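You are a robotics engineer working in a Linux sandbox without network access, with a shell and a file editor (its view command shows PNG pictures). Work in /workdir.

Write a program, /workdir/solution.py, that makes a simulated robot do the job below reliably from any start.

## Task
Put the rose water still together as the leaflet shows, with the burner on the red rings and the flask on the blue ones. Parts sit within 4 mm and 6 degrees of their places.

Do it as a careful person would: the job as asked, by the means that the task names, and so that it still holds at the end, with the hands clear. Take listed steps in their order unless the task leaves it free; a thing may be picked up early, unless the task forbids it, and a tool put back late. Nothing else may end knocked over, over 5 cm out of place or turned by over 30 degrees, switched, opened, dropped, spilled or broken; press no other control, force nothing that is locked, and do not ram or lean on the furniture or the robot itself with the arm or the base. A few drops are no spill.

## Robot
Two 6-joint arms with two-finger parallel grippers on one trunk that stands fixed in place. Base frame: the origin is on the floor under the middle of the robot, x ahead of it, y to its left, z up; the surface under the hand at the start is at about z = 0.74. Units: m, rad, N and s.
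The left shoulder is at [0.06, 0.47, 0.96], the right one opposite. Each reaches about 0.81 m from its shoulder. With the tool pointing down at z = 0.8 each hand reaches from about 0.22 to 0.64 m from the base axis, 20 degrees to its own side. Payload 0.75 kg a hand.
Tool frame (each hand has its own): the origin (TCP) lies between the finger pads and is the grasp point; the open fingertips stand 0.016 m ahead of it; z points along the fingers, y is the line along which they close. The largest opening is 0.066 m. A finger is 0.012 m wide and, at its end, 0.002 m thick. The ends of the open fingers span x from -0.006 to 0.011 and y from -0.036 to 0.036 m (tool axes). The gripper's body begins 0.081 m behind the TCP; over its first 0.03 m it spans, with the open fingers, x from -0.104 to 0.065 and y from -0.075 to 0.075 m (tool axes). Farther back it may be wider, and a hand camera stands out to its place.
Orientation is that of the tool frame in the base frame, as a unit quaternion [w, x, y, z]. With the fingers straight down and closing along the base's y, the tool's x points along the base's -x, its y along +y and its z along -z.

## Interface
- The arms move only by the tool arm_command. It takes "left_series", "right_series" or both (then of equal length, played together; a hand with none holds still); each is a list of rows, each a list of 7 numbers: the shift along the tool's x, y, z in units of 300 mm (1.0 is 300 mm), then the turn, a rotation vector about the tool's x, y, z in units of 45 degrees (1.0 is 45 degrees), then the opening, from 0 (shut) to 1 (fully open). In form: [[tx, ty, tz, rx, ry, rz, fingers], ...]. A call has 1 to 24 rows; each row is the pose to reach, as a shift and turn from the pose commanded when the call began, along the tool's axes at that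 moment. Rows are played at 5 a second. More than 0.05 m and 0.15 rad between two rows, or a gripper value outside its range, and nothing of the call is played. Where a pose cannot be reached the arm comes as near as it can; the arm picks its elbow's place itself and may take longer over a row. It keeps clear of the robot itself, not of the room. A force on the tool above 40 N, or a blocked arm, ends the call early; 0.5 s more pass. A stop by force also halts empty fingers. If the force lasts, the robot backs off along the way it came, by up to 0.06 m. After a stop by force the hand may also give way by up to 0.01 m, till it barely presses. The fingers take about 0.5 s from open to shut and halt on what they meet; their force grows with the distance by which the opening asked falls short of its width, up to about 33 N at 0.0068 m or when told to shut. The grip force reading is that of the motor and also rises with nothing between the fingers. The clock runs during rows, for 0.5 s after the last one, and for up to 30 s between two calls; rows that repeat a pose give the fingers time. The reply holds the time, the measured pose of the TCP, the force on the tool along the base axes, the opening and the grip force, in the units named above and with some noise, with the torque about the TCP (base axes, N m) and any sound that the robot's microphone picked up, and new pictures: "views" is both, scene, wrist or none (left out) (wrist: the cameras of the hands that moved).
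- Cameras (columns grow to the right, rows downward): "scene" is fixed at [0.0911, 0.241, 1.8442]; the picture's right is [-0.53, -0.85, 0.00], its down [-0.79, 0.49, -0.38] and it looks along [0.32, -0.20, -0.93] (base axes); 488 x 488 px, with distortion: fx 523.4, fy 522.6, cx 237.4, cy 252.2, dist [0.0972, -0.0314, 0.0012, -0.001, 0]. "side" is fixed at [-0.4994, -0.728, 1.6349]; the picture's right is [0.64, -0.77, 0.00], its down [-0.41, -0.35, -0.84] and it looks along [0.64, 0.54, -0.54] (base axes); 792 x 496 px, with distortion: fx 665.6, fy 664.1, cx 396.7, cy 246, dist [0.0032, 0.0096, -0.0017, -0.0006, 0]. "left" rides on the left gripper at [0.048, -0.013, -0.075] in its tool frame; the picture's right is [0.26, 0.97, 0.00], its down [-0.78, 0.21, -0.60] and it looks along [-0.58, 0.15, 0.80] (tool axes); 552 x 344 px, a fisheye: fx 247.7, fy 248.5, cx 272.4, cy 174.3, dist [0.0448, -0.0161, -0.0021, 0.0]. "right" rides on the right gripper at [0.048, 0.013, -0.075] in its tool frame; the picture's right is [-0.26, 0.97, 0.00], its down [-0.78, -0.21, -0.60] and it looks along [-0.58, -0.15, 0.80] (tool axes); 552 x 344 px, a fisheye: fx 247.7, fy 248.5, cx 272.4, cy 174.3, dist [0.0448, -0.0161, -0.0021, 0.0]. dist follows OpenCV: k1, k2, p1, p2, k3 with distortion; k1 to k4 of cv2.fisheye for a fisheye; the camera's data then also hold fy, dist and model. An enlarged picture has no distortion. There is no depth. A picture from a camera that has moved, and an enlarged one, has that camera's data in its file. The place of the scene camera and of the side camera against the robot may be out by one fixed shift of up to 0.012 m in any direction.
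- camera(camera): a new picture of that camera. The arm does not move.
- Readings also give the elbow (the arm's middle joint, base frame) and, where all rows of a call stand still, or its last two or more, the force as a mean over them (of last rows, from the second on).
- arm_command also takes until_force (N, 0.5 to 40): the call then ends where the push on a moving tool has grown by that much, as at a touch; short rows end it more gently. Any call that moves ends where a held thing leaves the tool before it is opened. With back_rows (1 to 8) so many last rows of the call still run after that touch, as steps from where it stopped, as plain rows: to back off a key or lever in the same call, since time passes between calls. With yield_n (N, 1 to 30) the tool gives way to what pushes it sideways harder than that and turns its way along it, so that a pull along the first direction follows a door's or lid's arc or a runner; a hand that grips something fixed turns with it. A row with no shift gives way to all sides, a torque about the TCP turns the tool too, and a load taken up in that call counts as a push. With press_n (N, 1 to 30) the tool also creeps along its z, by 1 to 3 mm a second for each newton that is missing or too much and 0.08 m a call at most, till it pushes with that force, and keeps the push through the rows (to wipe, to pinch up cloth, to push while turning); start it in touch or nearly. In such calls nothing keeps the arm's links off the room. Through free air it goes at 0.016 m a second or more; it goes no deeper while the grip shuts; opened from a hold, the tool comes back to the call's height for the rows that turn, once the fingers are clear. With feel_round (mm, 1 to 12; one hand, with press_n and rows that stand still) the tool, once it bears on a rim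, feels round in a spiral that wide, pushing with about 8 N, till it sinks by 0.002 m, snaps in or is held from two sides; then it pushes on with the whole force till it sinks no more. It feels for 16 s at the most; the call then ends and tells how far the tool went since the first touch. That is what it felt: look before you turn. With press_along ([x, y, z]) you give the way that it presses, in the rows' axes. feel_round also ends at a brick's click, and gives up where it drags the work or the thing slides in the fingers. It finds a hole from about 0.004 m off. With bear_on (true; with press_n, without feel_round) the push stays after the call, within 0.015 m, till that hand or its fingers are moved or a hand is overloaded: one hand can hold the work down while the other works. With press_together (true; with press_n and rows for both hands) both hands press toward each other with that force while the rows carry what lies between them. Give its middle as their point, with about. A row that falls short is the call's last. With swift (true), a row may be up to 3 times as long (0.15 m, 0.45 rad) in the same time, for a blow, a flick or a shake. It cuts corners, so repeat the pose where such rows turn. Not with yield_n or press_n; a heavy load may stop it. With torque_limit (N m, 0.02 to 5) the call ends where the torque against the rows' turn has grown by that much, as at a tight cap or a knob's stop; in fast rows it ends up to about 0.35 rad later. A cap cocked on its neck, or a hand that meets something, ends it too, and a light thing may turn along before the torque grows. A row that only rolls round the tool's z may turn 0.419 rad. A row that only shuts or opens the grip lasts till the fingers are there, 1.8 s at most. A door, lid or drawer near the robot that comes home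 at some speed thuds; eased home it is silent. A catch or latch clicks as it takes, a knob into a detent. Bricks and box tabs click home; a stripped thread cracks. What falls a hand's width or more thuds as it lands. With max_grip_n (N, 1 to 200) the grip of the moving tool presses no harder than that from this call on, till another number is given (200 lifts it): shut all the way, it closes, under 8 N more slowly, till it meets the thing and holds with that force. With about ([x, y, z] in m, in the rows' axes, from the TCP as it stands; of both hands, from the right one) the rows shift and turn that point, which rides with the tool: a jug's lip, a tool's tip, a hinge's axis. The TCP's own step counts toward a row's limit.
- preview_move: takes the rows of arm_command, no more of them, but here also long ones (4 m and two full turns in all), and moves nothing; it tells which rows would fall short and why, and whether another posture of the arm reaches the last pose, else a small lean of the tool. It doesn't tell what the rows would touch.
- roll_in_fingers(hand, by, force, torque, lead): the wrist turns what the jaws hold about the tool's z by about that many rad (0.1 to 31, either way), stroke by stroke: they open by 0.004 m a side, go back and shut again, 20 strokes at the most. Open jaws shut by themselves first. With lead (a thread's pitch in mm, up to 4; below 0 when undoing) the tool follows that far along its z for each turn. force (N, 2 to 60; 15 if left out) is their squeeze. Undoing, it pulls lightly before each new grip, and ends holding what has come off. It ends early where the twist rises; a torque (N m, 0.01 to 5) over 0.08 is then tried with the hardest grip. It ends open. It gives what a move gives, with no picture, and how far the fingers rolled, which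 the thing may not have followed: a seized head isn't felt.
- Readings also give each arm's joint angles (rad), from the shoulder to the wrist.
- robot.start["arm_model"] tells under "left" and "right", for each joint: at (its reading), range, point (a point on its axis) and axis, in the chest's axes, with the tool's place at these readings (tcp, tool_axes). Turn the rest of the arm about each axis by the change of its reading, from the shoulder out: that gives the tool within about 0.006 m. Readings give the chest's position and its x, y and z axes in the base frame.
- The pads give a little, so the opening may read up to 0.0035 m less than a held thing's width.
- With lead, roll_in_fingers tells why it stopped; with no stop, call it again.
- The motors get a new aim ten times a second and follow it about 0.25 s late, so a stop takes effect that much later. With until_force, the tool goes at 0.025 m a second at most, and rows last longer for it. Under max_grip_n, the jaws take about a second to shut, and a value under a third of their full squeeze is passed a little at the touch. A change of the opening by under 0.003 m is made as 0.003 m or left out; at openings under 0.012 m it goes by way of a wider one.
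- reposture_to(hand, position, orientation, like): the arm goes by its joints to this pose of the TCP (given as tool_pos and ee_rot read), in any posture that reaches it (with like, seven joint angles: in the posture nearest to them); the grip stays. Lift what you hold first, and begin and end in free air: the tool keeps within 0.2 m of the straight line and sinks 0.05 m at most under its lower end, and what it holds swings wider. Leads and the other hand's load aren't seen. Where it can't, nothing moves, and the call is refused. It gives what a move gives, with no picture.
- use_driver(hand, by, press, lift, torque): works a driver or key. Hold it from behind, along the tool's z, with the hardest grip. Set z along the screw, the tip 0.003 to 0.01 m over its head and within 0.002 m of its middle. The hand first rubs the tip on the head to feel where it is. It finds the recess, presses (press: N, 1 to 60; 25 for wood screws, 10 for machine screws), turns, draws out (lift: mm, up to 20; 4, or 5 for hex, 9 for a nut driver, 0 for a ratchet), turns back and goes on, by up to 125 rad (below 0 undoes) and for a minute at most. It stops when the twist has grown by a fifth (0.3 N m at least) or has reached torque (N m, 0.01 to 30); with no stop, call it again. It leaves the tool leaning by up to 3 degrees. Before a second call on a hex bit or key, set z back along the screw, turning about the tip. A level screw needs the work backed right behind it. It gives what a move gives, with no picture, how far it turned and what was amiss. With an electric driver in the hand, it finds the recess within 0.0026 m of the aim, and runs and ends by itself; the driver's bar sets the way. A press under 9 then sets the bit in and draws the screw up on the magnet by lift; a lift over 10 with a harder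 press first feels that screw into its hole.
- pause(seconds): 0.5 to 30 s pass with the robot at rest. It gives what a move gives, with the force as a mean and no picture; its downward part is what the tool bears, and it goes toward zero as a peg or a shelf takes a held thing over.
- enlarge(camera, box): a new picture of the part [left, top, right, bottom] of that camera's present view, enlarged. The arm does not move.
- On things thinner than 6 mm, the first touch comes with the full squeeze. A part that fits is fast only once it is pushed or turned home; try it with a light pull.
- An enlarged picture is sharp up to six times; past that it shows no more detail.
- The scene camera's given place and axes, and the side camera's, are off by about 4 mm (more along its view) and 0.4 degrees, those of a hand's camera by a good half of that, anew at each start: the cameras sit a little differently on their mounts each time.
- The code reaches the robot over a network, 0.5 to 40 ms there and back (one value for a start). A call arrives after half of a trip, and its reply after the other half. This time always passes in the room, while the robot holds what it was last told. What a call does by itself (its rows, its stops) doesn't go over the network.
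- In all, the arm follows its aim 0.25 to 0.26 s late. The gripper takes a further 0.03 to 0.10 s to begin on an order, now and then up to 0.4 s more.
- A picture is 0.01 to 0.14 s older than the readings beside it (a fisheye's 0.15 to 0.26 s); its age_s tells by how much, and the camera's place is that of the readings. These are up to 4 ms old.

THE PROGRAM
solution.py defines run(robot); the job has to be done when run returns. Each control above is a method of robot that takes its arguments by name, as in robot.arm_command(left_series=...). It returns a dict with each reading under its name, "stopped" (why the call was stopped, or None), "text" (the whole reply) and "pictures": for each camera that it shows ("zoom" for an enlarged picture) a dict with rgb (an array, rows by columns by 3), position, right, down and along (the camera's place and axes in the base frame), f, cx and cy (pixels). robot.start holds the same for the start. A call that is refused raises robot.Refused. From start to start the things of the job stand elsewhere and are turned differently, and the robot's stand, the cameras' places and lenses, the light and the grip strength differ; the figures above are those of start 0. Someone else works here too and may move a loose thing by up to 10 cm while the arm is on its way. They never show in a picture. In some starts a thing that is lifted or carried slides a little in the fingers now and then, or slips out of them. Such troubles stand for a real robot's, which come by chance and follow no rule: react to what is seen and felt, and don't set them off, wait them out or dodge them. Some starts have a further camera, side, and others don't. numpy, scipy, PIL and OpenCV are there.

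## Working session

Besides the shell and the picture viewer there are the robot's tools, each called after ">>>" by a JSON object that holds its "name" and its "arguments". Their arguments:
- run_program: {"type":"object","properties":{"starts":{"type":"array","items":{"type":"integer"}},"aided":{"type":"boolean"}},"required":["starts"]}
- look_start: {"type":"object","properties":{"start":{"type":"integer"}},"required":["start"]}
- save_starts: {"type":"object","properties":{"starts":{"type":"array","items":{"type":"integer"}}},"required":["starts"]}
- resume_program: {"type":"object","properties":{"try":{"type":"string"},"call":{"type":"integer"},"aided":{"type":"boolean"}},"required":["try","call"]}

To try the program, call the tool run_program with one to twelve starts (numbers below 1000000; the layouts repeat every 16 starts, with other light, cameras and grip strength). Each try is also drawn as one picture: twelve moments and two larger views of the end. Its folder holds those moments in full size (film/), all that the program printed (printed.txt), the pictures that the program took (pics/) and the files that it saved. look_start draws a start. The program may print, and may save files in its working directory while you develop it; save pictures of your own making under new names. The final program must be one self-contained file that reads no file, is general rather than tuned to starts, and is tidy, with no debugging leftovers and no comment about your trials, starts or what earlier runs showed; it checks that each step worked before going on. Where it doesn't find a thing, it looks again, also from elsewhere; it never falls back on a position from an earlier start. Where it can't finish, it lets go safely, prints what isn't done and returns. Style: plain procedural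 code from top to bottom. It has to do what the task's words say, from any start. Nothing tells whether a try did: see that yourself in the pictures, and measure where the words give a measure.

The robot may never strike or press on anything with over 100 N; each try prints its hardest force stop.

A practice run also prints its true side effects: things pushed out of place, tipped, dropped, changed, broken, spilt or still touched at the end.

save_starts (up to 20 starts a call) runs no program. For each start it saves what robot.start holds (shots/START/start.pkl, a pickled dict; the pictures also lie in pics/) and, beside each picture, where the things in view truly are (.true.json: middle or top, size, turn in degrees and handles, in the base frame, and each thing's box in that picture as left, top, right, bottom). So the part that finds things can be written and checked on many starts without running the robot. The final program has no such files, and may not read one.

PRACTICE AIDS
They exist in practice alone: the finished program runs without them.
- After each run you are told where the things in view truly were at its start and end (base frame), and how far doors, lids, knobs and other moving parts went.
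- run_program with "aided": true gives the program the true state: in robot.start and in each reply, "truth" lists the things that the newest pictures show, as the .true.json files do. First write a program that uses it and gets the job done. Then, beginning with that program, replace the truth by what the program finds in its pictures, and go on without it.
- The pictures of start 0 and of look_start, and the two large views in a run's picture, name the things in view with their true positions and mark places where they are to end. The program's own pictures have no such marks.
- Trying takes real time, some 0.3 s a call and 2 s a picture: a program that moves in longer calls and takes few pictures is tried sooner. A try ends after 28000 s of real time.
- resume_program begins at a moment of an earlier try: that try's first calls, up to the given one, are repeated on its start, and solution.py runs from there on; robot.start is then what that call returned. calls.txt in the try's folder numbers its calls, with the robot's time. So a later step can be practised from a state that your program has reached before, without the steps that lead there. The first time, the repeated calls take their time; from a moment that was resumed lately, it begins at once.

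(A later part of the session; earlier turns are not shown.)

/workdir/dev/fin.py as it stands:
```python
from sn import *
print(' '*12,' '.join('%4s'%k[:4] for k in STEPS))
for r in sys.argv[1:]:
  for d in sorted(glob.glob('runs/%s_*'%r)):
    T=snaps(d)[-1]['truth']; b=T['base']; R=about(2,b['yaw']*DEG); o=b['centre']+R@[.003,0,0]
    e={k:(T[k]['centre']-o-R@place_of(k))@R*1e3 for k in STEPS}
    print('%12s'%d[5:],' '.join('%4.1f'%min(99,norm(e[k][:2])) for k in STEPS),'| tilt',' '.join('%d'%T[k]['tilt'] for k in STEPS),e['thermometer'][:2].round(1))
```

>>> {"name": "run_program", "arguments": {"starts": [128,149,150,151,152,153,154,155,157,162], "aided": true}}

```text
start 128: the program ran to its end; ended at 970 s after 693 calls; force stops 0; side effects: none; picture: runs/030_start128/film.png
truly, at the start (base frame, m): still base middle [0.508, 0.036, 0.751], turned -95.0 degrees; spirit burner middle [0.321, 0.233, 0.767], turned -4.0 degrees; wick holder middle [0.47, 0.335, 0.765], turned -95.0 degrees; stove ring middle [0.313, 0.414, 0.783], turned -113.0 degrees; copper boiler middle [0.513, 0.41, 0.782], turned -90.0 degrees; brass column middle [0.413, 0.333, 0.776], turned -90.0 degrees; petal basket middle [0.428, 0.243, 0.777], turned -90.0 degrees; onion dome middle [0.571, 0.293, 0.779], turned -173.0 degrees; blue flask middle [0.443, -0.179, 0.775], turned 60.0 degrees; small funnel middle [0.362, -0.099, 0.757], turned -170.0 degrees; tripod middle [0.575, -0.382, 0.792], turned 119.0 degrees; cooling bucket middle [0.307, -0.023, 0.775], turned -171.0 degrees; cooling coil middle [0.402, -0.351, 0.801], turned -171.0 degrees; swan neck pipe middle [0.55, -0.219, 0.797], turned -90.0 degrees; thermometer middle [0.289, -0.384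, 0.763], turned 165.0 degrees; boiler board middle [0.438, 0.338, 0.752], turned -90.0 degrees
truly, at the end (base frame, m): still base middle [0.475, 0.022, 0.751], turned -83.0 degrees; spirit burner middle [0.467, 0.086, 0.773], turned 128.0 degrees; wick holder middle [0.466, 0.085, 0.793], turned -144.0 degrees; stove ring middle [0.467, 0.086, 0.789], turned -28.0 degrees; copper boiler middle [0.467, 0.085, 0.847], turned -117.0 degrees; brass column middle [0.467, 0.086, 0.896], turned -1.0 degrees; petal basket middle [0.467, 0.086, 0.909], turned -24.0 degrees; onion dome middle [0.467, 0.086, 0.943], turned 166.0 degrees; blue flask middle [0.483, -0.047, 0.781], turned 60.0 degrees; small funnel middle [0.484, -0.047, 0.811], turned 109.0 degrees; tripod middle [0.484, -0.047, 0.801], turned 157.0 degrees; cooling bucket middle [0.484, -0.047, 0.875], turned 172.0 degrees; cooling coil middle [0.484, -0.047, 0.884], turned -49.0 degrees; swan neck pipe middle [0.476, 0.02, 0.967], turned -83.0 degrees; thermometer middle [0.468, 0.086, 1.01], turned -44.0 degrees
Looking again, as stopped in row 18 (left hand): the held thing left the tool; the commanded pose is now the measured one.
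Looking again, as the boiler is not seen where it should be.
The still is put together.
calls 693 real 1816 cpu 320 rss 439

start 149: the program ran to its end; ended at 842 s after 599 calls; force stops 0; side effects: none; picture: runs/030_start149/film.png
truly, at the start (base frame, m): still base middle [0.467, 0.031, 0.751], turned -95.0 degrees; spirit burner middle [0.27, 0.263, 0.764], turned -110.0 degrees; wick holder middle [0.584, 0.386, 0.75], turned 91.0 degrees; stove ring middle [0.361, 0.452, 0.783], turned 80.0 degrees; copper boiler middle [0.571, 0.481, 0.779], turned 35.0 degrees; brass column middle [0.414, 0.337, 0.776], turned 7.0 degrees; petal basket middle [0.419, 0.262, 0.777], turned -85.0 degrees; onion dome middle [0.502, 0.35, 0.779], turned 44.0 degrees; blue flask middle [0.333, -0.102, 0.768], turned 73.0 degrees; small funnel middle [0.318, -0.223, 0.768], turned 27.0 degrees; tripod middle [0.433, -0.37, 0.795], turned -95.0 degrees; cooling bucket middle [0.409, -0.23, 0.785], turned -149.0 degrees; cooling coil middle [0.349, -0.479, 0.771], turned -178.0 degrees; swan neck pipe middle [0.531, -0.235, 0.797], turned -93.0 degrees; thermometer middle [0.284, -0.282, 0.764], turned -160.0 degrees; cooler board middle [0.417, -0.272, 0.771], turned -93.0 degrees
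truly, at the end (base frame, m): still base middle [0.467, 0.031, 0.751], turned -95.0 degrees; wick holder middle [0.472, 0.094, 0.793], turned 70.0 degrees; stove ring middle [0.471, 0.095, 0.789], turned 154.0 degrees; copper boiler middle [0.471, 0.095, 0.847], turned -8.0 degrees; brass column middle [0.471, 0.095, 0.896], turned -121.0 degrees; petal basket middle [0.471, 0.095, 0.909], turned 169.0 degrees; onion dome middle [0.471, 0.096, 0.943], turned 15.0 degrees; blue flask middle [0.461, -0.038, 0.781], turned 58.0 degrees; small funnel middle [0.461, -0.038, 0.811], turned -77.0 degrees; tripod middle [0.461, -0.039, 0.801], turned -94.0 degrees; cooling bucket middle [0.461, -0.039, 0.875], turned -117.0 degrees; cooling coil middle [0.461, -0.038, 0.884], turned 11.0 degrees; swan neck pipe middle [0.466, 0.029, 0.967], turned -94.0 degrees; thermometer middle [0.471, 0.096, 1.01], turned -11.0 degrees
Looking again, as the coil is not seen where it should be.
The still is put together.
calls 599 real 1688 cpu 256 rss 416

start 150: the program ran to its end; ended at 658 s after 499 calls; force stops 0; side effects: none; picture: runs/030_start150/film.png
truly, at the start (base frame, m): still base middle [0.397, 0.043, 0.751], turned 173.0 degrees; spirit burner middle [0.326, 0.252, 0.767], turned -90.0 degrees; wick holder middle [0.338, 0.353, 0.765], turned 92.0 degrees; stove ring middle [0.384, 0.465, 0.783], turned 93.0 degrees; copper boiler middle [0.588, 0.39, 0.78], turned 31.0 degrees; brass column middle [0.399, 0.359, 0.776], turned 13.0 degrees; petal basket middle [0.443, 0.28, 0.777], turned 164.0 degrees; onion dome middle [0.525, 0.262, 0.779], turned -77.0 degrees; blue flask middle [0.357, -0.161, 0.775], turned -127.0 degrees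; small funnel middle [0.337, -0.084, 0.757], turned -41.0 degrees; tripod middle [0.498, -0.378, 0.795], turned 127.0 degrees; cooling bucket middle [0.443, -0.17, 0.785], turned -90.0 degrees; cooling coil middle [0.37, -0.343, 0.801], turned 109.0 degrees; swan neck pipe middle [0.55, -0.219, 0.797], turned -90.0 degrees; thermometer middle [0.284, -0.311, 0.754], turned 175.0 degrees; boiler board middle [0.43, 0.345, 0.752], turned -90.0 degrees
truly, at the end (base frame, m): still base middle [0.397, 0.043, 0.751], turned 173.0 degrees; spirit burner middle [0.461, 0.035, 0.773], turned 18.0 degrees; wick holder middle [0.462, 0.034, 0.793], turned 12.0 degrees; stove ring middle [0.461, 0.035, 0.789], turned 160.0 degrees; copper boiler middle [0.462, 0.035, 0.847], turned -17.0 degrees; brass column middle [0.462, 0.035, 0.896], turned -115.0 degrees; petal basket middle [0.462, 0.034, 0.909], turned 69.0 degrees; onion dome middle [0.462, 0.035, 0.943], turned -146.0 degrees; blue flask middle [0.328, 0.052, 0.781], turned -35.0 degrees; small funnel middle [0.328, 0.052, 0.811], turned -55.0 degrees; tripod middle [0.329, 0.05, 0.801], turned 173.0 degrees; cooling bucket middle [0.329, 0.05, 0.875], turned -59.0 degrees; cooling coil middle [0.329, 0.051, 0.884], turned -117.0 degrees; swan neck pipe middle [0.396, 0.043, 0.967], turned 174.0 degrees; thermometer middle [0.462, 0.036, 1.01], turned 94.0 degrees
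The still is put together.
calls 499 real 1333 cpu 169 rss 356

start 151: the program ran to its end; ended at 957 s after 689 calls; force stops 0; side effects: none; picture: runs/030_start151/film.png
truly, at the start (base frame, m): still base middle [0.487, 0.091, 0.751], turned -69.0 degrees; spirit burner middle [0.471, 0.47, 0.767], turned -104.0 degrees; wick holder middle [0.305, 0.433, 0.765], turned 121.0 degrees; stove ring middle [0.352, 0.536, 0.781], turned 124.0 degrees; copper boiler middle [0.581, 0.468, 0.782], turned 79.0 degrees; brass column middle [0.397, 0.388, 0.776], turned -30.0 degrees; petal basket middle [0.428, 0.293, 0.777], turned -90.0 degrees; onion dome middle [0.508, 0.332, 0.779], turned 35.0 degrees; blue flask middle [0.366, -0.116, 0.775], turned -36.0 degrees; small funnel middle [0.288, 0.014, 0.757], turned -150.0 degrees; tripod middle [0.541, -0.33, 0.795], turned 91.0 degrees; cooling bucket middle [0.443, -0.12, 0.785], turned -90.0 degrees; cooling coil middle [0.367, -0.345, 0.801], turned -19.0 degrees; swan neck pipe middle [0.55, -0.169, 0.797], turned -90.0 degrees; thermometer middle [0.502, -0.208, 0.764], turned -39.0 degrees; boiler board middle [0.438, 0.388, 0.752], turned -90.0 degrees
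truly, at the end (base frame, m): still base middle [0.427, 0.077, 0.751], turned -51.0 degrees; spirit burner middle [0.387, 0.127, 0.773], turned -146.0 degrees; wick holder middle [0.388, 0.127, 0.793], turned 74.0 degrees; stove ring middle [0.387, 0.128, 0.789], turned -79.0 degrees; copper boiler middle [0.387, 0.128, 0.847], turned 36.0 degrees; brass column middle [0.387, 0.128, 0.896], turned -62.0 degrees; petal basket middle [0.387, 0.128, 0.909], turned -102.0 degrees; onion dome middle [0.387, 0.127, 0.943], turned 12.0 degrees; blue flask middle [0.471, 0.022, 0.781], turned 7.0 degrees; small funnel middle [0.471, 0.022, 0.811], turned -85.0 degrees; tripod middle [0.471, 0.022, 0.801], turned -171.0 degrees; cooling bucket middle [0.472, 0.021, 0.875], turned -150.0 degrees; cooling coil middle [0.472, 0.022, 0.884], turned -85.0 degrees; swan neck pipe middle [0.429, 0.074, 0.968], turned -51.0 degrees; thermometer middle [0.388, 0.127, 1.01], turned 40.0 degrees
Looking again, as the bucket is not seen where it should be.
The still is put together.
calls 689 real 1796 cpu 285 rss 445

start 152: the program ran to its end; ended at 649 s after 499 calls; force stops 0; side effects: none; picture: runs/030_start152/film.png
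truly, at the start (base frame, m): still base middle [0.478, 0.051, 0.751], turned -90.0 degrees; spirit burner middle [0.312, 0.237, 0.767], turned 18.0 degrees; wick holder middle [0.437, 0.445, 0.765], turned -115.0 degrees; stove ring middle [0.36, 0.493, 0.78], turned 106.0 degrees; copper boiler middle [0.579, 0.424, 0.782], turned 64.0 degrees; brass column middle [0.385, 0.349, 0.776], turned 100.0 degrees; petal basket middle [0.422, 0.245, 0.777], turned -91.0 degrees; onion dome middle [0.502, 0.295, 0.779], turned -56.0 degrees; blue flask middle [0.384, -0.133, 0.775], turned -22.0 degrees; small funnel middle [0.314, -0.104, 0.757], turned -177.0 degrees; tripod middle [0.328, -0.252, 0.795], turned 57.0 degrees; cooling bucket middle [0.48, -0.17, 0.785], turned -81.0 degrees; cooling coil middle [0.483, -0.351, 0.801], turned 61.0 degrees; swan neck pipe middle [0.55, -0.219, 0.797], turned -90.0 degrees; thermometer middle [0.298, -0.353, 0.764], turned 58.0 degrees; boiler board middle [0.433, 0.34, 0.752], turned -91.0 degrees
truly, at the end (base frame, m): still base middle [0.478, 0.051, 0.751], turned -90.0 degrees; spirit burner middle [0.479, 0.115, 0.773], turned -106.0 degrees; wick holder middle [0.479, 0.114, 0.793], turned 101.0 degrees; stove ring middle [0.478, 0.115, 0.789], turned -39.0 degrees; copper boiler middle [0.478, 0.114, 0.847], turned 31.0 degrees; brass column middle [0.478, 0.115, 0.896], turned 72.0 degrees; petal basket middle [0.479, 0.115, 0.909], turned -109.0 degrees; onion dome middle [0.479, 0.116, 0.943], turned -76.0 degrees; blue flask middle [0.478, -0.019, 0.781], turned 33.0 degrees; small funnel middle [0.478, -0.018, 0.811], turned 86.0 degrees; tripod middle [0.478, -0.019, 0.801], turned 150.0 degrees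; cooling bucket middle [0.478, -0.02, 0.875], turned -76.0 degrees; cooling coil middle [0.478, -0.019, 0.884], turned 12.0 degrees; swan neck pipe middle [0.478, 0.048, 0.967], turned -90.0 degrees; thermometer middle [0.478, 0.115, 1.01], turned -168.0 degrees
The still is put together.
calls 499 real 1331 cpu 164 rss 356

start 153: the program ran to its end; ended at 885 s after 681 calls; force stops 0; side effects: none; picture: runs/030_start153/film.png
truly, at the start (base frame, m): still base middle [0.39, 0.078, 0.751], turned -162.0 degrees; spirit burner middle [0.28, 0.312, 0.763], turned -62.0 degrees; wick holder middle [0.433, 0.401, 0.765], turned 43.0 degrees; stove ring middle [0.348, 0.45, 0.783], turned -171.0 degrees; copper boiler middle [0.563, 0.4, 0.782], turned 134.0 degrees; brass column middle [0.417, 0.334, 0.776], turned -91.0 degrees; petal basket middle [0.431, 0.244, 0.777], turned -91.0 degrees; onion dome middle [0.548, 0.239, 0.779], turned -127.0 degrees; blue flask middle [0.292, -0.074, 0.76], turned 176.0 degrees; small funnel middle [0.317, -0.179, 0.767], turned 107.0 degrees; tripod middle [0.413, -0.384, 0.795], turned -169.0 degrees; cooling bucket middle [0.427, -0.17, 0.785], turned -93.0 degrees; cooling coil middle [0.293, -0.463, 0.771], turned -3.0 degrees; swan neck pipe middle [0.532, -0.224, 0.797], turned -93.0 degrees; thermometer middle [0.475, -0.296, 0.764], turned -100.0 degrees; boiler board middle [0.442, 0.339, 0.752], turned -91.0 degrees
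truly, at the end (base frame, m): still base middle [0.39, 0.078, 0.751], turned -162.0 degrees; spirit burner middle [0.452, 0.098, 0.773], turned 72.0 degrees; wick holder middle [0.451, 0.098, 0.793], turned 114.0 degrees; stove ring middle [0.452, 0.098, 0.789], turned -95.0 degrees; copper boiler middle [0.452, 0.098, 0.847], turned 91.0 degrees; brass column middle [0.452, 0.098, 0.896], turned -118.0 degrees; petal basket middle [0.452, 0.098, 0.909], turned -98.0 degrees; onion dome middle [0.452, 0.097, 0.943], turned -144.0 degrees; blue flask middle [0.324, 0.055, 0.781], turned -111.0 degrees; small funnel middle [0.324, 0.056, 0.811], turned -134.0 degrees; tripod middle [0.324, 0.054, 0.801], turned -162.0 degrees; cooling bucket middle [0.325, 0.054, 0.875], turned -55.0 degrees; cooling coil middle [0.324, 0.054, 0.884], turned 133.0 degrees; swan neck pipe middle [0.388, 0.075, 0.967], turned -161.0 degrees; thermometer middle [0.451, 0.096, 1.01], turned 17.0 degrees; cooler board middle [0.418, -0.262, 0.771], turned -93.0 degrees
Looking again, as the pipe does not go in.
The still is put together.
calls 681 real 1949 cpu 225 rss 433

start 154: the program ran to its end; ended at 1065 s after 759 calls; force stops 0; side effects: none; picture: runs/030_start154/film.png
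truly, at the start (base frame, m): still base middle [0.536, 0.052, 0.751], turned 28.0 degrees; spirit burner middle [0.424, 0.261, 0.767], turned -92.0 degrees; wick holder middle [0.494, 0.44, 0.765], turned 88.0 degrees; stove ring middle [0.398, 0.42, 0.783], turned 33.0 degrees; copper boiler middle [0.634, 0.398, 0.782], turned 155.0 degrees; brass column middle [0.508, 0.345, 0.776], turned -92.0 degrees; petal basket middle [0.519, 0.254, 0.777], turned -92.0 degrees; onion dome middle [0.624, 0.249, 0.779], turned -53.0 degrees; blue flask middle [0.415, -0.146, 0.775], turned 155.0 degrees; small funnel middle [0.438, -0.237, 0.769], turned -90.0 degrees; tripod middle [0.662, -0.371, 0.795], turned 100.0 degrees; cooling bucket middle [0.543, -0.17, 0.785], turned -90.0 degrees; cooling coil middle [0.512, -0.325, 0.801], turned 6.0 degrees; swan neck pipe middle [0.65, -0.219, 0.797], turned -90.0 degrees; thermometer middle [0.387, -0.334, 0.754], turned -121.0 degrees; cooler board middle [0.538, -0.262, 0.771], turned -90.0 degrees
truly, at the end (base frame, m): still base middle [0.478, -0.014, 0.751], turned 21.0 degrees; spirit burner middle [0.418, -0.037, 0.773], turned 158.0 degrees; wick holder middle [0.418, -0.037, 0.793], turned -56.0 degrees; stove ring middle [0.418, -0.037, 0.789], turned -146.0 degrees; copper boiler middle [0.418, -0.037, 0.847], turned 105.0 degrees; brass column middle [0.419, -0.036, 0.896], turned -88.0 degrees; petal basket middle [0.419, -0.037, 0.909], turned -175.0 degrees; onion dome middle [0.419, -0.036, 0.943], turned -113.0 degrees; blue flask middle [0.543, 0.011, 0.781], turned 136.0 degrees; small funnel middle [0.543, 0.01, 0.811], turned 37.0 degrees; tripod middle [0.543, 0.01, 0.801], turned 141.0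 degrees; cooling bucket middle [0.542, 0.011, 0.875], turned -123.0 degrees; cooling coil middle [0.543, 0.011, 0.884], turned -34.0 degrees; swan neck pipe middle [0.481, -0.013, 0.967], turned 21.0 degrees; thermometer middle [0.419, -0.037, 1.01], turned -58.0 degrees
Looking again, as the column is not seen where it should be.
The still is put together.
calls 759 real 1914 cpu 301 rss 419

start 155: the program ran to its end; ended at 636 s after 499 calls; force stops 0; side effects: none; picture: runs/030_start155/film.png
truly, at the start (base frame, m): still base middle [0.454, 0.044, 0.751], turned -93.0 degrees; spirit burner middle [0.333, 0.269, 0.767], turned -89.0 degrees; wick holder middle [0.53, 0.332, 0.765], turned -64.0 degrees; stove ring middle [0.342, 0.459, 0.783], turned -58.0 degrees; copper boiler middle [0.601, 0.439, 0.778], turned 10.0 degrees; brass column middle [0.411, 0.357, 0.776], turned -89.0 degrees; petal basket middle [0.428, 0.268, 0.777], turned -89.0 degrees; onion dome middle [0.509, 0.271, 0.779], turned 1.0 degrees; blue flask middle [0.326, -0.16, 0.775], turned 85.0 degrees; small funnel middle [0.335, -0.066, 0.757], turned -6.0 degrees; tripod middle [0.46, -0.378, 0.795], turned 164.0 degrees; cooling bucket middle [0.411, -0.17, 0.785], turned -88.0 degrees; cooling coil middle [0.403, -0.27, 0.803], turned -88.0 degrees; swan neck pipe middle [0.519, -0.216, 0.797], turned -88.0 degrees; thermometer middle [0.552, -0.373, 0.764], turned -80.0 degrees; boiler board middle [0.436, 0.363, 0.752], turned -89.0 degrees
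truly, at the end (base frame, m): still base middle [0.454, 0.044, 0.751], turned -93.0 degrees; spirit burner middle [0.457, 0.107, 0.773], turned -99.0 degrees; wick holder middle [0.457, 0.108, 0.793], turned -86.0 degrees; stove ring middle [0.457, 0.108, 0.789], turned 33.0 degrees; copper boiler middle [0.457, 0.107, 0.847], turned -39.0 degrees; brass column middle [0.457, 0.107, 0.896], turned 135.0 degrees; petal basket middle [0.457, 0.107, 0.909], turned -101.0 degrees; onion dome middle [0.457, 0.107, 0.943], turned -15.0 degrees; blue flask middle [0.45, -0.026, 0.781], turned 165.0 degrees; small funnel middle [0.45, -0.026, 0.811], turned 39.0 degrees; tripod middle [0.449, -0.026, 0.801], turned 147.0 degrees; cooling bucket middle [0.449, -0.026, 0.875], turned -72.0 degrees; cooling coil middle [0.449, -0.026, 0.884], turned 8.0 degrees; swan neck pipe middle [0.453, 0.041, 0.967], turned -94.0 degrees; thermometer middle [0.457, 0.108, 1.01], turned 22.0 degrees; cooler board middle [0.408, -0.262, 0.771], turned -88.0 degrees
The still is put together.
calls 499 real 1306 cpu 167 rss 356

start 157: the program ran to its end; ended at 869 s after 599 calls; force stops 0; side effects: none; picture: runs/030_start157/film.png
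truly, at the start (base frame, m): still base middle [0.522, 0.039, 0.751], turned 74.0 degrees; spirit burner middle [0.382, 0.25, 0.765], turned -117.0 degrees; wick holder middle [0.66, 0.3, 0.765], turned 1.0 degrees; stove ring middle [0.38, 0.376, 0.781], turned -78.0 degrees; copper boiler middle [0.577, 0.439, 0.782], turned 78.0 degrees; brass column middle [0.513, 0.333, 0.776], turned -90.0 degrees; petal basket middle [0.472, 0.255, 0.777], turned 139.0 degrees; onion dome middle [0.6, 0.263, 0.779], turned 96.0 degrees; blue flask middle [0.39, -0.159, 0.775], turned -124.0 degrees; small funnel middle [0.4, -0.225, 0.767], turned -70.0 degrees; tripod middle [0.449, -0.4, 0.795], turned 123.0 degrees; cooling bucket middle [0.56, -0.189, 0.785], turned -25.0 degrees; cooling coil middle [0.572, -0.311, 0.801], turned -41.0 degrees; swan neck pipe middle [0.643, -0.238, 0.797], turned -92.0 degrees; thermometer middle [0.407, -0.301, 0.764], turned -109.0 degrees; cooler board middle [0.53, -0.277, 0.771], turned -92.0 degrees
truly, at the end (base frame, m): still base middle [0.439, 0.029, 0.751], turned 104.0 degrees; spirit burner middle [0.454, -0.033, 0.773], turned -13.0 degrees; wick holder middle [0.454, -0.033, 0.793], turned -45.0 degrees; stove ring middle [0.453, -0.033, 0.789], turned 11.0 degrees; copper boiler middle [0.454, -0.033, 0.847], turned -18.0 degrees; brass column middle [0.455, -0.034, 0.896], turned 162.0 degrees; petal basket middle [0.455, -0.033, 0.909], turned -172.0 degrees; onion dome middle [0.455, -0.034, 0.943], turned 82.0 degrees; blue flask middle [0.422, 0.097, 0.781], turned -58.0 degrees; small funnel middle [0.422, 0.097, 0.811], turned 6.0 degrees; tripod middle [0.422, 0.096, 0.801], turned -137.0 degrees; cooling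 bucket middle [0.422, 0.096, 0.875], turned -42.0 degrees; cooling coil middle [0.422, 0.096, 0.884], turned -54.0 degrees; swan neck pipe middle [0.439, 0.031, 0.967], turned 105.0 degrees; thermometer middle [0.455, -0.034, 1.01], turned 6.0 degrees
The still is put together.
calls 599 real 1737 cpu 277 rss 419

start 162: the program ran to its end; ended at 983 s after 656 calls; force stops 0; side effects: none; picture: runs/030_start162/film.png
truly, at the start (base frame, m): still base middle [0.451, -0.023, 0.751], turned -173.0 degrees; spirit burner middle [0.338, 0.235, 0.767], turned 25.0 degrees; wick holder middle [0.404, 0.487, 0.755], turned -137.0 degrees; stove ring middle [0.316, 0.463, 0.781], turned 74.0 degrees; copper boiler middle [0.545, 0.484, 0.781], turned 152.0 degrees; brass column middle [0.413, 0.333, 0.776], turned -90.0 degrees; petal basket middle [0.44, 0.255, 0.777], turned -179.0 degrees; onion dome middle [0.526, 0.307, 0.779], turned -166.0 degrees; blue flask middle [0.308, -0.162, 0.775], turned 18.0 degrees; small funnel middle [0.359, -0.242, 0.767], turned 47.0 degrees; tripod middle [0.5, -0.382, 0.795], turned 97.0 degrees; cooling bucket middle [0.443, -0.17, 0.785], turned -90.0 degrees; cooling coil middle [0.516, -0.248, 0.781], turned -78.0 degrees; swan neck pipe middle [0.55, -0.219, 0.797], turned -90.0 degrees; thermometer middle [0.308, -0.356, 0.764], turned 130.0 degrees; boiler board middle [0.438, 0.338, 0.752], turned -90.0 degrees
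truly, at the end (base frame, m): still base middle [0.451, -0.023, 0.751], turned -173.0 degrees; wick holder middle [0.515, -0.015, 0.793], turned 77.0 degrees; stove ring middle [0.514, -0.015, 0.789], turned -103.0 degrees; copper boiler middle [0.515, -0.015, 0.847], turned 28.0 degrees; brass column middle [0.514, -0.015, 0.896], turned 157.0 degrees; petal basket middle [0.515, -0.016, 0.909], turned 85.0 degrees; onion dome middle [0.514, -0.016, 0.943], turned 109.0 degrees; blue flask middle [0.381, -0.03, 0.781], turned 19.0 degrees; small funnel middle [0.382, -0.03, 0.811], turned -37.0 degrees; tripod middle [0.381, -0.03, 0.801], turned -174.0 degrees; cooling bucket middle [0.38, -0.03, 0.875], turned -80.0 degrees; cooling coil middle [0.381, -0.03, 0.884], turned -104.0 degrees; swan neck pipe middle [0.447, -0.023, 0.967], turned -174.0 degrees; thermometer middle [0.514, -0.015, 1.01], turned -110.0 degrees
Looking again, as the fingers did not shut on the wick.
The still is put together.
calls 656 real 1832 cpu 311 rss 395
```

```bash
cd /workdir && python dev/fin.py 030 && for d in runs/030_*; do echo $d; grep -h "CROSS\|turn_to\|SURVEYED" $d/log.txt | head -8 | cut -c1-260; done
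```

```text
             burn wick stov boil colu bask dome flas funn trip buck coil pipe ther
030_start128  0.5  1.3  0.5  0.6  0.5  0.5  0.5  0.7  0.7  0.7  0.7  0.7  1.2  0.9 | tilt 0 0 0 0 0 0 0 0 0 0 0 0 0 0 [-0.4  0.9]
030_start149  1.0  1.0  1.6  1.6  1.6  1.6  2.0  0.7  0.7  0.3  0.3  0.7  1.2  2.0 | tilt 0 0 0 0 0 0 0 0 0 0 0 0 0 0 [-1.1 -1.7]
030_start150  0.5  1.9  0.5  1.5  1.5  1.9  1.5  0.7  0.7  2.1  2.1  1.6  2.0  1.7 | tilt 0 0 0 0 0 0 0 0 0 0 0 0 0 0 [-1.4 -1. ]
030_start151  0.4  1.3  1.3  1.3  1.3  1.3  0.4  0.6  0.6  0.6  1.9  1.1  0.7  1.3 | tilt 0 0 0 0 0 0 0 0 0 0 0 0 0 0 [0.6 1.2]
030_start152  1.0  1.4  0.0  1.0  0.0  1.0  1.4  0.0  1.0  0.0  1.0  0.0  0.0  0.0 | tilt 0 0 0 0 0 0 0 0 0 0 0 0 0 0 [0. 0.]
030_start153  1.2  0.3  1.2  1.2  1.2  1.2  1.4  1.5  0.7  2.4  2.8  2.4  2.2  1.8 | tilt 0 0 0 0 0 0 0 0 0 0 0 0 0 0 [0.4 1.7]
030_start154  0.3  0.3  0.3  0.3  1.2  0.8  1.2  0.4  1.1  1.1  1.4  0.4  0.2  0.8 | tilt 0 0 0 0 0 0 0 0 0 0 0 0 0 0 [ 0.7 -0.3]
030_start155  1.0  0.4  0.4  1.0  1.0  1.0  1.0  0.3  0.3  1.3  1.3  1.3  0.8  0.4 | tilt 0 0 0 0 0 0 0 0 0 0 0 0 0 0 [-0.1 -0.4]
030_start157  0.5  0.5  1.5  0.5  1.0  0.5  1.0  0.1  0.1  0.9  0.9  0.9  1.2  1.0 | tilt 0 0 0 0 0 0 0 0 0 0 0 0 0 0 [-1.  -0.3]
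030_start162  0.9  0.5  0.6  0.5  0.6  0.9  1.0  1.6  1.6  1.6  2.2  1.6  1.1  0.6 | tilt 0 0 0 0 0 0 0 0 0 0 0 0 0 0 [ 0.5 -0.3]
runs/030_start128
26 p20  turn_to left boiler False
39 p30  turn_to right thermometer False
42 p32 CROSS stove 0.72 dome 0.79 column 0.77 burner 0.68 basket 0.74 wick 0.77 boiler 0.74 tripod 0.91 bucket 0.77 pipe 0.79 coil 0.69 flask 0.74 funnel 0.91 thermometer 0.00
73 p57 CROSS thermometer 0.79
73 p57 SURVEYED lost set() seated [] cpu 100
117 p80  turn_to left boiler False
130 p90  turn_to right tripod False
133 p92 CROSS stove 0.85 dome 0.80 column 0.75 burner 0.73 basket 0.71 wick 0.83 boiler 0.74 bucket 0.84 pipe 0.81 coil 0.66 flask 0.74 funnel 0.96 thermometer 0.87 tripod 0.93
runs/030_start149
29 p23  turn_to left boiler False
43 p34 CROSS stove 0.77 dome 0.79 column 0.76 burner 0.76 basket 0.72 wick 0.78 boiler 0.74 tripod 0.91 bucket 0.85 pipe 0.78 coil 0.68 flask 0.72 funnel 0.94 thermometer 0.92
43 p34 CROSS 
43 p34 SURVEYED lost set() seated [] cpu 84
520 p263 CROSS pipe 0.74 thermometer 0.88
522 p265 CROSS 
522 p265 SURVEYED lost set() seated ['burner', 'wick', 'stove', 'boiler', 'column', 'basket', 'dome', 'flask', 'funnel', 'tripod', 'bucket', 'coil'] cpu 225
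runs/030_start150
26 p20  turn_to left boiler False
40 p31 CROSS stove 0.81 dome 0.79 column 0.80 burner 0.69 basket 0.71 wick 0.83 boiler 0.74 tripod 0.91 bucket 0.86 pipe 0.80 coil 0.67 flask 0.75 funnel 0.91 thermometer 0.83
40 p31 CROSS 
40 p31 SURVEYED lost set() seated [] cpu 83
runs/030_start151
28 p22  turn_to left boiler False
41 p32 CROSS stove 0.83 dome 0.80 column 0.77 burner 0.82 basket 0.75 funnel 0.79 wick 0.78 boiler 0.73 tripod 0.90 bucket 0.86 pipe 0.80 coil 0.64 flask 0.73 thermometer 0.53
72 p57 CROSS thermometer 0.79
72 p57 SURVEYED lost set() seated [] cpu 97
116 p81  turn_to left boiler False
129 p91  turn_to right tripod False
132 p93 CROSS stove 0.84 column 0.77 burner 0.81 basket 0.69 funnel 0.86 wick 0.83 boiler 0.74 dome 0.81 bucket 0.81 pipe 0.80 coil 0.68 flask 0.71 thermometer 0.83 tripod 0.91
132 p93 CROSS 
runs/030_start152
26 p20  turn_to left boiler False
39 p30  turn_to right flask False
42 p32 CROSS stove 0.86 dome 0.83 column 0.79 burner 0.67 basket 0.73 wick 0.73 boiler 0.77 tripod 0.81 bucket 0.82 pipe 0.79 coil 0.64 funnel 0.72 thermometer 0.81 flask 0.72
42 p32 CROSS 
42 p32 SURVEYED lost set() seated [] cpu 84
runs/030_start153
28 p22  turn_to left boiler False
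42 p33 CROSS stove 0.73 dome 0.80 column 0.80 burner 0.79 basket 0.73 wick 0.74 boiler 0.75 tripod 0.93 bucket 0.86 pipe 0.82 coil 0.70 flask 0.71 funnel 0.78 thermometer 0.85
42 p33 CROSS 
42 p33 SURVEYED lost set() seated [] cpu 86
559 p272 CROSS pipe 0.77 thermometer 0.89
559 p272 CROSS 
559 p272 SURVEYED lost set() seated ['burner', 'wick', 'stove', 'boiler', 'column', 'basket', 'dome', 'flask', 'funnel', 'tripod', 'bucket', 'coil'] cpu 187
runs/030_start154
39 p31 CROSS stove 0.74 boiler 0.73 dome 0.80 column 0.80 burner 0.69 basket 0.73 wick 0.70 tripod 0.89 bucket 0.81 pipe 0.81 coil 0.65 flask 0.71 funnel 0.91 thermometer 0.82
39 p31 CROSS 
39 p31 SURVEYED lost set() seated [] cpu 82
88 p55  turn_to left boiler False
101 p65  turn_to right tripod False
104 p67 CROSS stove 0.85 dome 0.83 column 0.80 burner 0.76 basket 0.72 wick 0.81 boiler 0.75 bucket 0.82 pipe 0.86 coil 0.64 flask 0.78 funnel 0.83 thermometer 0.89 tripod 0.92
104 p67 CROSS 
104 p67 SURVEYED lost set() seated [] cpu 110
runs/030_start155
26 p20  turn_to left boiler False
39 p30  turn_to right thermometer False
42 p32 CROSS stove 0.81 dome 0.73 column 0.79 burner 0.72 basket 0.72 wick 0.84 boiler 0.72 tripod 0.92 bucket 0.80 pipe 0.81 coil 0.68 flask 0.79 funnel 0.96 thermometer 0.79
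42 p32 CROSS 
42 p32 SURVEYED lost set() seated [] cpu 82
runs/030_start157
40 p32 CROSS stove 0.67 boiler 0.71 dome 0.80 column 0.77 burner 0.77 basket 0.70 wick 0.84 tripod 0.91 bucket 0.82 pipe 0.78 coil 0.63 flask 0.74 funnel 0.87 thermometer 0.92
40 p32 CROSS 
40 p32 SURVEYED lost set() seated [] cpu 83
104 p66  turn_to right coil False
107 p68 CROSS stove 0.79 boiler 0.73 dome 0.81 column 0.76 burner 0.79 basket 0.69 wick 0.84 tripod 0.91 bucket 0.82 pipe 0.81 flask 0.82 funnel 0.85 thermometer 0.88 coil 0.66
107 p68 CROSS 
107 p68 SURVEYED lost set() seated [] cpu 112
runs/030_start162
28 p22  turn_to left boiler False
42 p33 CROSS stove 0.83 dome 0.78 column 0.77 burner 0.68 basket 0.65 wick 0.79 boiler 0.70 tripod 0.92 bucket 0.85 pipe 0.78 coil 0.65 flask 0.71 funnel 0.93 thermometer 0.87
42 p33 CROSS 
42 p33 SURVEYED lost set() seated [] cpu 86
121 p71  turn_to left boiler False
134 p81  turn_to right tripod False
137 p83 CROSS stove 0.81 dome 0.77 column 0.78 basket 0.65 wick 0.00 boiler 0.70 bucket 0.84 pipe 0.79 coil 0.67 flask 0.81 funnel 0.92 thermometer 0.91 tripod 0.94
174 p114 CROSS wick 0.85
```

```bash
cd /workdir && grep -n "PLAN pipe\|TROUBLE\|DONE pipe\|DONE coil" runs/030_start153/log.txt; grep -n "PLAN wick\|TROUBLE\|DONE wick\|MOVED wick" runs/030_start162/log.txt; cat dev/lo.sh
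```

```text
423:426 p203 DONE coil err [ 0.1 -6.4 -0.9] tilt 1/0 lost  real 1200 cpu 156
424:426 p203  PLAN pipe  right w10 lean 32  at [ 535. -228.  800.] tilt 1
508:518 p249 TROUBLE in advance the pipe does not go in
538:559 p272  PLAN pipe  right w10 lean 24  at [547. -44. 751.] tilt 94
602:634 p314 DONE pipe err [ 0.4 -3.7  3.7] tilt 0/0 lost  real 1866 cpu 218
78:76 p47  PLAN wick  left w14 lean 30  at [413. 476. 757.] tilt 0
88:86 p50 TROUBLE in grasp the fingers did not shut on the wick
152:178 p117  PLAN wick  left w14 lean 12  at [420. 497. 751.] tilt 69
181:211 p134 DONE wick err [  7.7 -10.3   1.2] tilt 1/0 lost  real 847 cpu 189
#!/bin/sh
# usage: lo.sh RUN START FROM TO [regex to leave out]
awk -v a=$3 -v b=$4 '$1>=a && $1<=b' runs/$1_start$2/log.txt | grep -v "settle\|${5:-zzzz}" | sed 's/ p[0-9]* / /; s/  */ /g; s/\[ /[/g; s/ \]/]/g; s/; the commanded pose.*one//' | cut -c1-170
```

```bash
cd /workdir && dev/lo.sh 030 153 426 480; echo ....; dev/lo.sh 030 153 560 634 | cut -c1-140
```

```text
426 see coil r0.55/86 l0.55/64 d [-0.1 -0.3 -0.] [-0.4 -0. -0.1] hands 0.1 0.4 off [0.3 -0.3 0.5] 0.7 err [0.1 -6.4 -0.9] tilt 1/0
426 DONE coil err [0.1 -6.4 -0.9] tilt 1/0 lost real 1200 cpu 156
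426 PLAN pipe right w10 lean 32 at [535. -228. 800.] tilt 1
426 approach right pipe
429 around right [-0.3 0.4 1. -1.6 1.5 -3.7]
430 see pipe r0.89/138 d [-0.2 0.1 0.1] [0.6 0. 0.1] hands 0.0 0.0 err [1.8 -3.8 3.9] tilt 0/0
430 GRASP pipe right tilt 33 w 0.01 q [0.3 0.8 1.2 0.5 1.3 -1.4]
431 glide [0.3 -1.9 -2.3] F [1.1, 0.3, 3.5]
432 see pipe r0.86/127 d [0.1 0.3 0.3] [-0.6 0.5 0.1] hands 0.0 0.0 err [1.7 -3.6 4.2] tilt 1/0
433 glide [-0.3 -1.7 -2.1] F [-5.3, -2.6, 3.4]
434 glide [1.1 -1.1 -1.2] F [18.0, 4.6, -4.3]
435 glide [-1.2 -1.8 -0.5] F [17.8, 4.9, -4.2]
436 glide [0.7 -1.3 -0.9] F [-10.6, -3.0, 1.9]
437 glide [1.5 -0.8 1.6] F [-15.2, -4.2, 0.6]
439 width 8.8 of 10 21.2
439 lift right pipe
440 glide [0.2 -1. -1.2] F [2.3, 0.6, -6.7]
441 see pipe r0.87/82 d [-0.3 -0.5 -0.3] [-1.2 -0.2 -0.1] hands 0.0 0.0 err [1.4 -3.9 4.4] tilt 2/2
441 insert right pipe
444 see pipe r0.75/82 l0.77/212 d [0.1 0. -0.3] [0.2 -0. -0.] hands 0.2 0.6 off [2. -3.1 21.2] 0.4 err [-0.3 -5.6 1.7] tilt 0/0
446 see dome l0.81/91 r0.78/47 d [0. -0.2 -0.2] [-0. -0.4 -0.] hands 0.1 0.2 off [0.3 0.1 -0.] 0.8 err [0.1 -5.3 0.1] tilt 1/0
447 see coil l0.55/62 d [-3. -3.5 1.3] [0.3 -0.3 -0.2] hands 0.2 0.0 err [0.1 -1.1 1.1] tilt 1/0
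448 glide [0.5 -0.6 -3.2] F [-4.2, -9.2, -0.2]
450 see pipe r0.75/82 l0.78/217 d [0.1 0. -0.4] [0. 0.3 -0.1] hands 0.5 0.2 off [-0.1 -1.1 12.8] 0.7 err [-0.3 -5.4 2.] tilt 1/0
451 glide [0.1 -0.3 -0.1] F [11.0, 23.2, 4.7]
452 glide [-0.4 -0.7 6.7] F [10.7, 20.2, 7.2]
454 see pipe r0.75/79 l0.75/214 d [0.3 -0. -0.3] [0.1 2.5 0.2] hands 0.5 0.3 off [-1.7 -1.3 10.6] 2.3 err [-0.1 -5.3 1.8] tilt 2/2
455 glide [-0.5 -0.6 -1.3] F [11.5, 21.8, 4.7]
457 see pipe r0.78/79 l0.77/217 d [0.2 0. -0.3] [0. 0.4 0.1] hands 0.2 0.2 off [-1.6 -1.2 14.6] 0.7 err [0.1 -5.1 1.8] tilt 1/1
458 glide [-1.4 -0.8 0.6] F [8.5, 16.9, 2.6]
459 glide [0.5 -0.3 -0.9] F [-1.8, -3.3, 0.3]
460 glide [0.5 0.3 3.4] F [6.9, 14.4, 6.9]
461 glide [1.2 -0.1 8.] F [9.3, 18.5, 7.9]
463 see pipe r0.79/75 l0.81/206 d [2. -0. -2.4] [0.4 6.6 0.4] hands 0.6 1.2 off [-3.5 -2.1 7.5] 5.7 err [1.6 -5.4 2.7] tilt 6/5
464 glide [-0.6 -0.5 -1.6] F [8.2, 19.9, 2.6]
466 see pipe r0.77/75 l0.79/215 d [-0.1 0.1 -0.2] [-0.3 0.3 -0.1] hands 0.5 0.2 off [-1.7 -0.8 14.] 0.7 err [1.1 -5.1 2.4] tilt 1/0
467 glide [0.1 0.2 -0.6] F [4.6, 9.2, 4.9]
468 glide [2.1 0.9 3.3] F [6.4, 12.7, 11.3]
469 glide [2.8 1.7 8.5] F [4.4, 8.8, 11.6]
471 see pipe r0.80/66 l0.81/204 d [2.1 -0.2 -1.6] [0.7 6.5 0.1] hands 0.7 0.8 off [-3.5 -1.3 7.3] 5.5 err [0.5 -5.8 2.3] tilt 6/5
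472 glide [0.1 -0.1 -1.6] F [7.9, 17.5, 0.4]
474 see pipe r0.78/66 l0.77/213 d [-0.2 -0.2 0.1] [0.3 0.2 -0.4] hands 0.1 0.3 off [-0.5 -1.5 14.] 1.0 err [0.2 -5.1 2.1] tilt 1/1
475 glide [0.2 -0.8 1.5] F [8.0, 16.5, 2.2]
476 glide [1.5 -0.3 3.2] F [2.6, 4.9, 8.2]
477 glide [1.6 0.5 8.1] F [-0.1, 0.6, 9.4]
479 see pipe r0.78/56 l0.76/204 d [2. -0.6 -1.9] [1. 6.5 -0.7] hands 0.2 0.1 off [-4.3 -2.5 7.2] 5.7 err [1.2 -4.6 2.2] tilt 6/5
480 glide [-0.3 0.4 -0.6] F [5.0, 13.2, -1.3]
480 insert right pipe
....
562 around right [-0. 0.2 -0. -1.9 -1.5 -0.2]
563 see pipe r0.77/178 d [0.1 -0. -0.2] [0. 0.1 0.1] hands 0.0 0.0 err [2. -3.2 2.1] tilt 94/94
563 GRASP pipe right tilt 95 w 0.01 q [0.8 1. 1. -0.2 0.7 0.1]
564 glide [-0.5 -0.2 -0.5] F [-12.2, -10.8, 3.5]
565 see pipe r0.80/172 d [0.1 -0.1 0.3] [0.4 0.3 -0.1] hands 0.0 0.1 err [2.2 -3.2 2.] tilt 94/94
566 glide [0.3 0.9 -0.1] F [-12.9, -12.9, 3.5]
568 width 8.8 of 10 21.0
568 lift right pipe
569 glide [-1.2 -0.5 -2.] F [0.8, 1.3, -7.7]
570 see pipe r0.77/134 d [-1.3 0.7 0.6] [-0.2 -0.1 -0.2] hands 0.0 0.2 err [2.5 -3.1 1.8] tilt 94/94
570 insert right pipe
574 see pipe r0.87/134 l0.76/217 d [0.1 0.6 -0.1] [-0.4 0.3 -0.2] hands 0.7 1.2 off [-1.8 0.7 22.] 0.2 err [0.4 -5. 2.4] tilt 0/1
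576 see dome l0.83/91 r0.83/14 d [-0.4 -0.4 0.4] [0. -0.7 -0.] hands 0.3 0.6 off [-0.6 -0. 0.] 0.6 err [0.1 -4.9 1.4] tilt 1/0
578 see coil l0.60/62 r0.40/28 d [0.3 0.3 -0.1] [-0.1 -0.3 0.1] hands 0.6 0.4 off [-0. 4.5 2.1] 0.9 err [-0.1 0.1 2.8] tilt 1/0
579 glide [0.1 -0.7 -2.7] F [2.5, 0.7, 3.5]
581 see pipe r0.87/134 l0.76/223 d [-0. 0. -0.1] [-0.1 0. 0.1] hands 0.1 0.1 off [0. -0.9 13.3] 0.2 err [0. -4.6 3.] tilt 0/1
582 glide [1.1 -0.3 -0.3] F [-3.9, -5.1, 4.0]
583 glide [1.2 -0.4 6.8] F [0.9, 2.2, 6.6]
585 see pipe r0.86/134 l0.77/224 d [0.5 -0.1 -0.2] [0.8 0.5 1.] hands 0.3 0.1 off [-0.5 -0.6 10.7] 1.4 err [0.3 -4.2 3.3] tilt 1/1
586 glide [0.3 0.2 -2.8] F [5.0, 4.9, -8.1]
588 see pipe r0.87/132 l0.75/224 d [-0.3 -0. -0.1] [-0.1 -0.1 -0.6] hands 0.1 0.0 off [1.1 -0.7 13.2] 0.6 err [-0.1 -5. 2.8] tilt 1/1
589 glide [0.5 -0.1 0.2] F [-0.3, -0.7, 3.7]
590 glide [1.5 -0.3 6.9] F [-0.6, 0.8, 8.9]
592 see pipe r0.86/132 l0.75/224 d [0.4 0. -0.4] [0.8 0.4 0.7] hands 0.1 0.2 off [0.6 -0.3 11.] 1.1 err [-0.1 -4.9 3.5] tilt 1/1
593 glide [0. -0.7 -3.] F [6.8, 7.1, -6.8]
595 see pipe r0.86/133 l0.74/224 d [-0.4 0. 0.1] [-0.2 0.1 -0.8] hands 0.1 0.1 off [0.6 -0.8 12.9] 0.6 err [-0. -4.4 3.5] tilt 1/1
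596 glide [1.1 -0.7 0.6] F [-4.4, -5.2, 4.0]
597 glide [0. -0.3 0.4] F [-2.9, -5.4, 4.4]
598 glide [1.7 -0.8 6.9] F [-2.1, -2.8, 8.8]
600 see pipe r0.85/132 l0.75/224 d [0.4 -0. -0.1] [0.6 0.3 0.6] hands 0.1 0.1 off [0.4 -0.3 11.2] 1.1 err [-0.3 -5.2 3.7] tilt 1/1
601 glide [0.3 0.6 -2.8] F [1.0, 0.9, -8.9]
603 see pipe r0.86/133 l0.76/224 d [-0.5 -0. 0.2] [-0.3 0. -0.8] hands 0.0 0.0 off [1.2 -0. 13.1] 0.6 err [-0.3 -4.5 3.6] tilt 1/1
604 glide [-0.1 0. 0.4] F [-4.9, -5.5, 4.8]
605 glide [1.2 -0.4 6.7] F [-0.1, -0.3, 8.4]
607 see pipe r0.86/133 l0.78/223 d [0.4 -0.2 0.] [0.5 -0. 0.8] hands 0.2 0.1 off [-0.4 0.3 10.7] 1.9 err [0.3 -4.5 3.2] tilt 2/2
608 glide [0.8 -0.1 -2.5] F [0.8, -1.1, -7.4]
608 insert right pipe
610 see pipe r0.85/134 l0.76/219 d [-0.4 0.1 0.1] [-0.2 0.1 -0.9] hands 0.0 0.2 off [1.6 -0.3 21.8] 0.9 err [0.1 -4.8 3.3] tilt 1/1
612 see dome l0.80/91 r0.87/18 d [0.2 -0.4 0.2] [-0.3 -0.2 -0.] hands 0.2 0.1 off [-0.3 -0.3 -0.1] 0.8 err [-0.5 -5.3 1.5] tilt 1/0
614 see coil l0.55/62 r0.37/14 d [0.9 0.9 -0.5] [-0.4 -0.2 -0.] hands 0.1 0.2 off [-0.6 3.5 1.7] 1.0 err [0.3 0.1 2.4] tilt 1/0
615 glide [-0.3 0.4 -3.3] F [-7.7, -6.8, 3.0]
617 see pipe r0.83/133 l0.76/224 d [0. 0. 0.] [-0.1 0. -0.1] hands 0.1 0.2 off [-0.6 0.4 12.5] 0.4 err [0.5 -4.2 3.1] tilt 0/1
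618 glide [-0.8 0.8 0.3] F [-7.8, -7.3, 4.7]
619 glide [1. -0. 6.5] F [1.1, 2.0, 9.6]
621 see pipe r0.83/133 l0.77/224 d [0.5 -0. -0.1] [0.3 -0.2 1.] hands 0.1 0.2 off [-0.8 0.9 10.5] 1.8 err [0.3 -4.5 3.1] tilt 2/1
622 glide [-1.5 0.6 -3.1] F [5.3, 6.0, -6.8]
624 see pipe r0.85/133 l0.72/223 d [-0.5 -0.1 0.3] [-0.5 -0.2 -0.6] hands 0.1 0.1 off [-0.9 0.9 13.1] 0.6 err [-0.2 -4. 3.8] tilt 1/1
625 glide [1. -0.7 -0.9] F [2.7, 2.5, 1.6]
626 glide [-0.2 0.3 -2.7] F [-2.5, -2.2, 3.1]
627 glide [1.1 -0.6 1.3] F [2.3, 0.5, 4.0]
629 see pipe r0.87/124 l0.76/205 d [-0.1 0.2 -0.4] [0.3 0.8 -0.2] hands 0.2 0.3 off [0.2 -0.6 0.6] 0.2 err [-0.4 -4.6 3.2] tilt 0/1
629 open_hand right
632 glide [-1.1 0.3 -1.] F [6.4, 9.3, -6.5]
634 see pipe r0.86/168 l0.77/204 d [-0.2 -1.2 -0.5] [0.6 0.3 1.4] hands 0.7 0.6 off [-0.1 -2.2 -0.] 0.5 err [0.4 -3.7 3.7] tilt 0/0
634 DONE pipe err [0.4 -3.7 3.7] tilt 0/0 lost real 1866 cpu 218
634 PLAN thermometer right w30 lean 45 at [478. -301. 764.] tilt 1
634 approach right thermometer
```

```bash
cd /workdir && dev/lo.sh 030 162 70 90; echo; dev/lo.sh 030 149 465 492 glide
```

```text
71 see burner l0.65/92 r0.66/53 d [-0. 0. -0.1] [0. -0.1 -0.] hands 0.2 0.1 off [0.2 -1. 0.4] 0.2 err [9.8 -11.7 0.4] tilt 0/1
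71 open_hand left
74 glide [-1.5 -0.3 -0.8] F [13.2, -15.3, -3.9]
76 see burner l0.70/99 r0.73/73 d [-0.1 -0.2 -0.2] [-0.4 0.6 -0.] hands 0.5 0.2 off [0. -1.1 0.2] 0.9 err [8.7 -11.9 0.1] tilt 1/0
76 DONE burner err [8.7 -11.9 0.1] tilt 1/0 lost real 491 cpu 91
76 PLAN wick left w14 lean 30 at [413. 476. 757.] tilt 0
76 approach left wick
80 around left [-2.9 0.9 -0.1 0.9 -0.1 2.2]
81 see wick l0.83/56 d [0.1 0.5 0.] [0.4 0.2 0.] hands 0.0 0.0 err [9.6 -10.3 1.9] tilt 1/0
81 GRASP wick left tilt 30 w 0.014 q [-0.2 0.5 2.1 0.6 0.9 -2.4]
82 glide [0.5 -0.8 0.2] F [2.2, -2.4, 4.7]
83 see wick l0.81/57 d [0.1 -0.1 0.2] [-0.1 0. 0.] hands 0.0 0.0 err [9.6 -9.5 1.4] tilt 1/0
84 glide [0.9 -0.9 0.4] F [1.9, -1.2, 4.2]
86 TROUBLE in grasp the fingers did not shut on the wick
86 free_hand left
87 open_hand left
90 glide [2.1 -0.8 -0.] F [-0.3, 0.6, -6.9]
90 withdraw left

467 see pipe r0.86/81 l0.73/179 d [-0.1 0.1 -0.] [-0.2 0. 0.1] hands 0.1 0.1 off [-0.7 -1.1 14.1] 0.5 err [3.7 1.3 2.9] tilt 1/0
471 see pipe r0.87/79 l0.73/178 d [0.3 0.7 -0.8] [-1.6 1.3 0.3] hands 0.1 0.1 off [0.1 0.1 12.5] 0.8 err [4.3 0.8 2.4] tilt 1/1
472 insert right pipe
474 see pipe r0.86/80 l0.72/173 d [-0.2 0.1 0.] [-0.3 -0.1 0.2] hands 0.1 0.2 off [0.4 -0.2 23.8] 0.2 err [3.8 0.4 2.6] tilt 0/0
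476 see dome l0.77/91 r0.76/106 d [0. 0.1 0.1] [-0.2 -0.2 0.] hands 0.6 0.3 off [0. 0.7 0.1] 0.5 err [5.2 0.8 0.7] tilt 0/0
477 NOTSEEN coil l0.41/108 d [0. 0. 0.] [0. 0. 0.] hands 0.0 0.0 err [0.8 13.2 3.3] tilt 2/0
478 NOTSEEN coil l0.42/108 d [0. 0. 0.] [0. 0. 0.] hands 0.0 0.0 err [0.8 13.2 3.3] tilt 2/0
478 TROUBLE in lose the coil is not seen where it should be
478 free_hand left
479 free_hand right
480 lift right pipe
482 see pipe r0.85/80 d [0.2 -0. 0.1] [0.3 0.3 -0.1] hands 0.1 0.1 err [3.6 0.5 2.3] tilt 1/0
482 set_down right pipe
484 around right [0.2 0.3 1.2 -4.7 0.8 -1.8]
485 see pipe r0.82/79 d [-0.5 0. 0.8] [-0.2 -0.3 -0.1] hands 0.1 0.4 err [7.8 1.3 3.4] tilt 54/55
487 open_hand right
491 see pipe r0.43/136 d [-2.8 3.9 -3.1] [33.9 20.1 -1.6] hands 0.1 2.2 err [13.3 -4.1 16.5] tilt 94/91
491 SURVEY lost {'coil'}
491 park left
```

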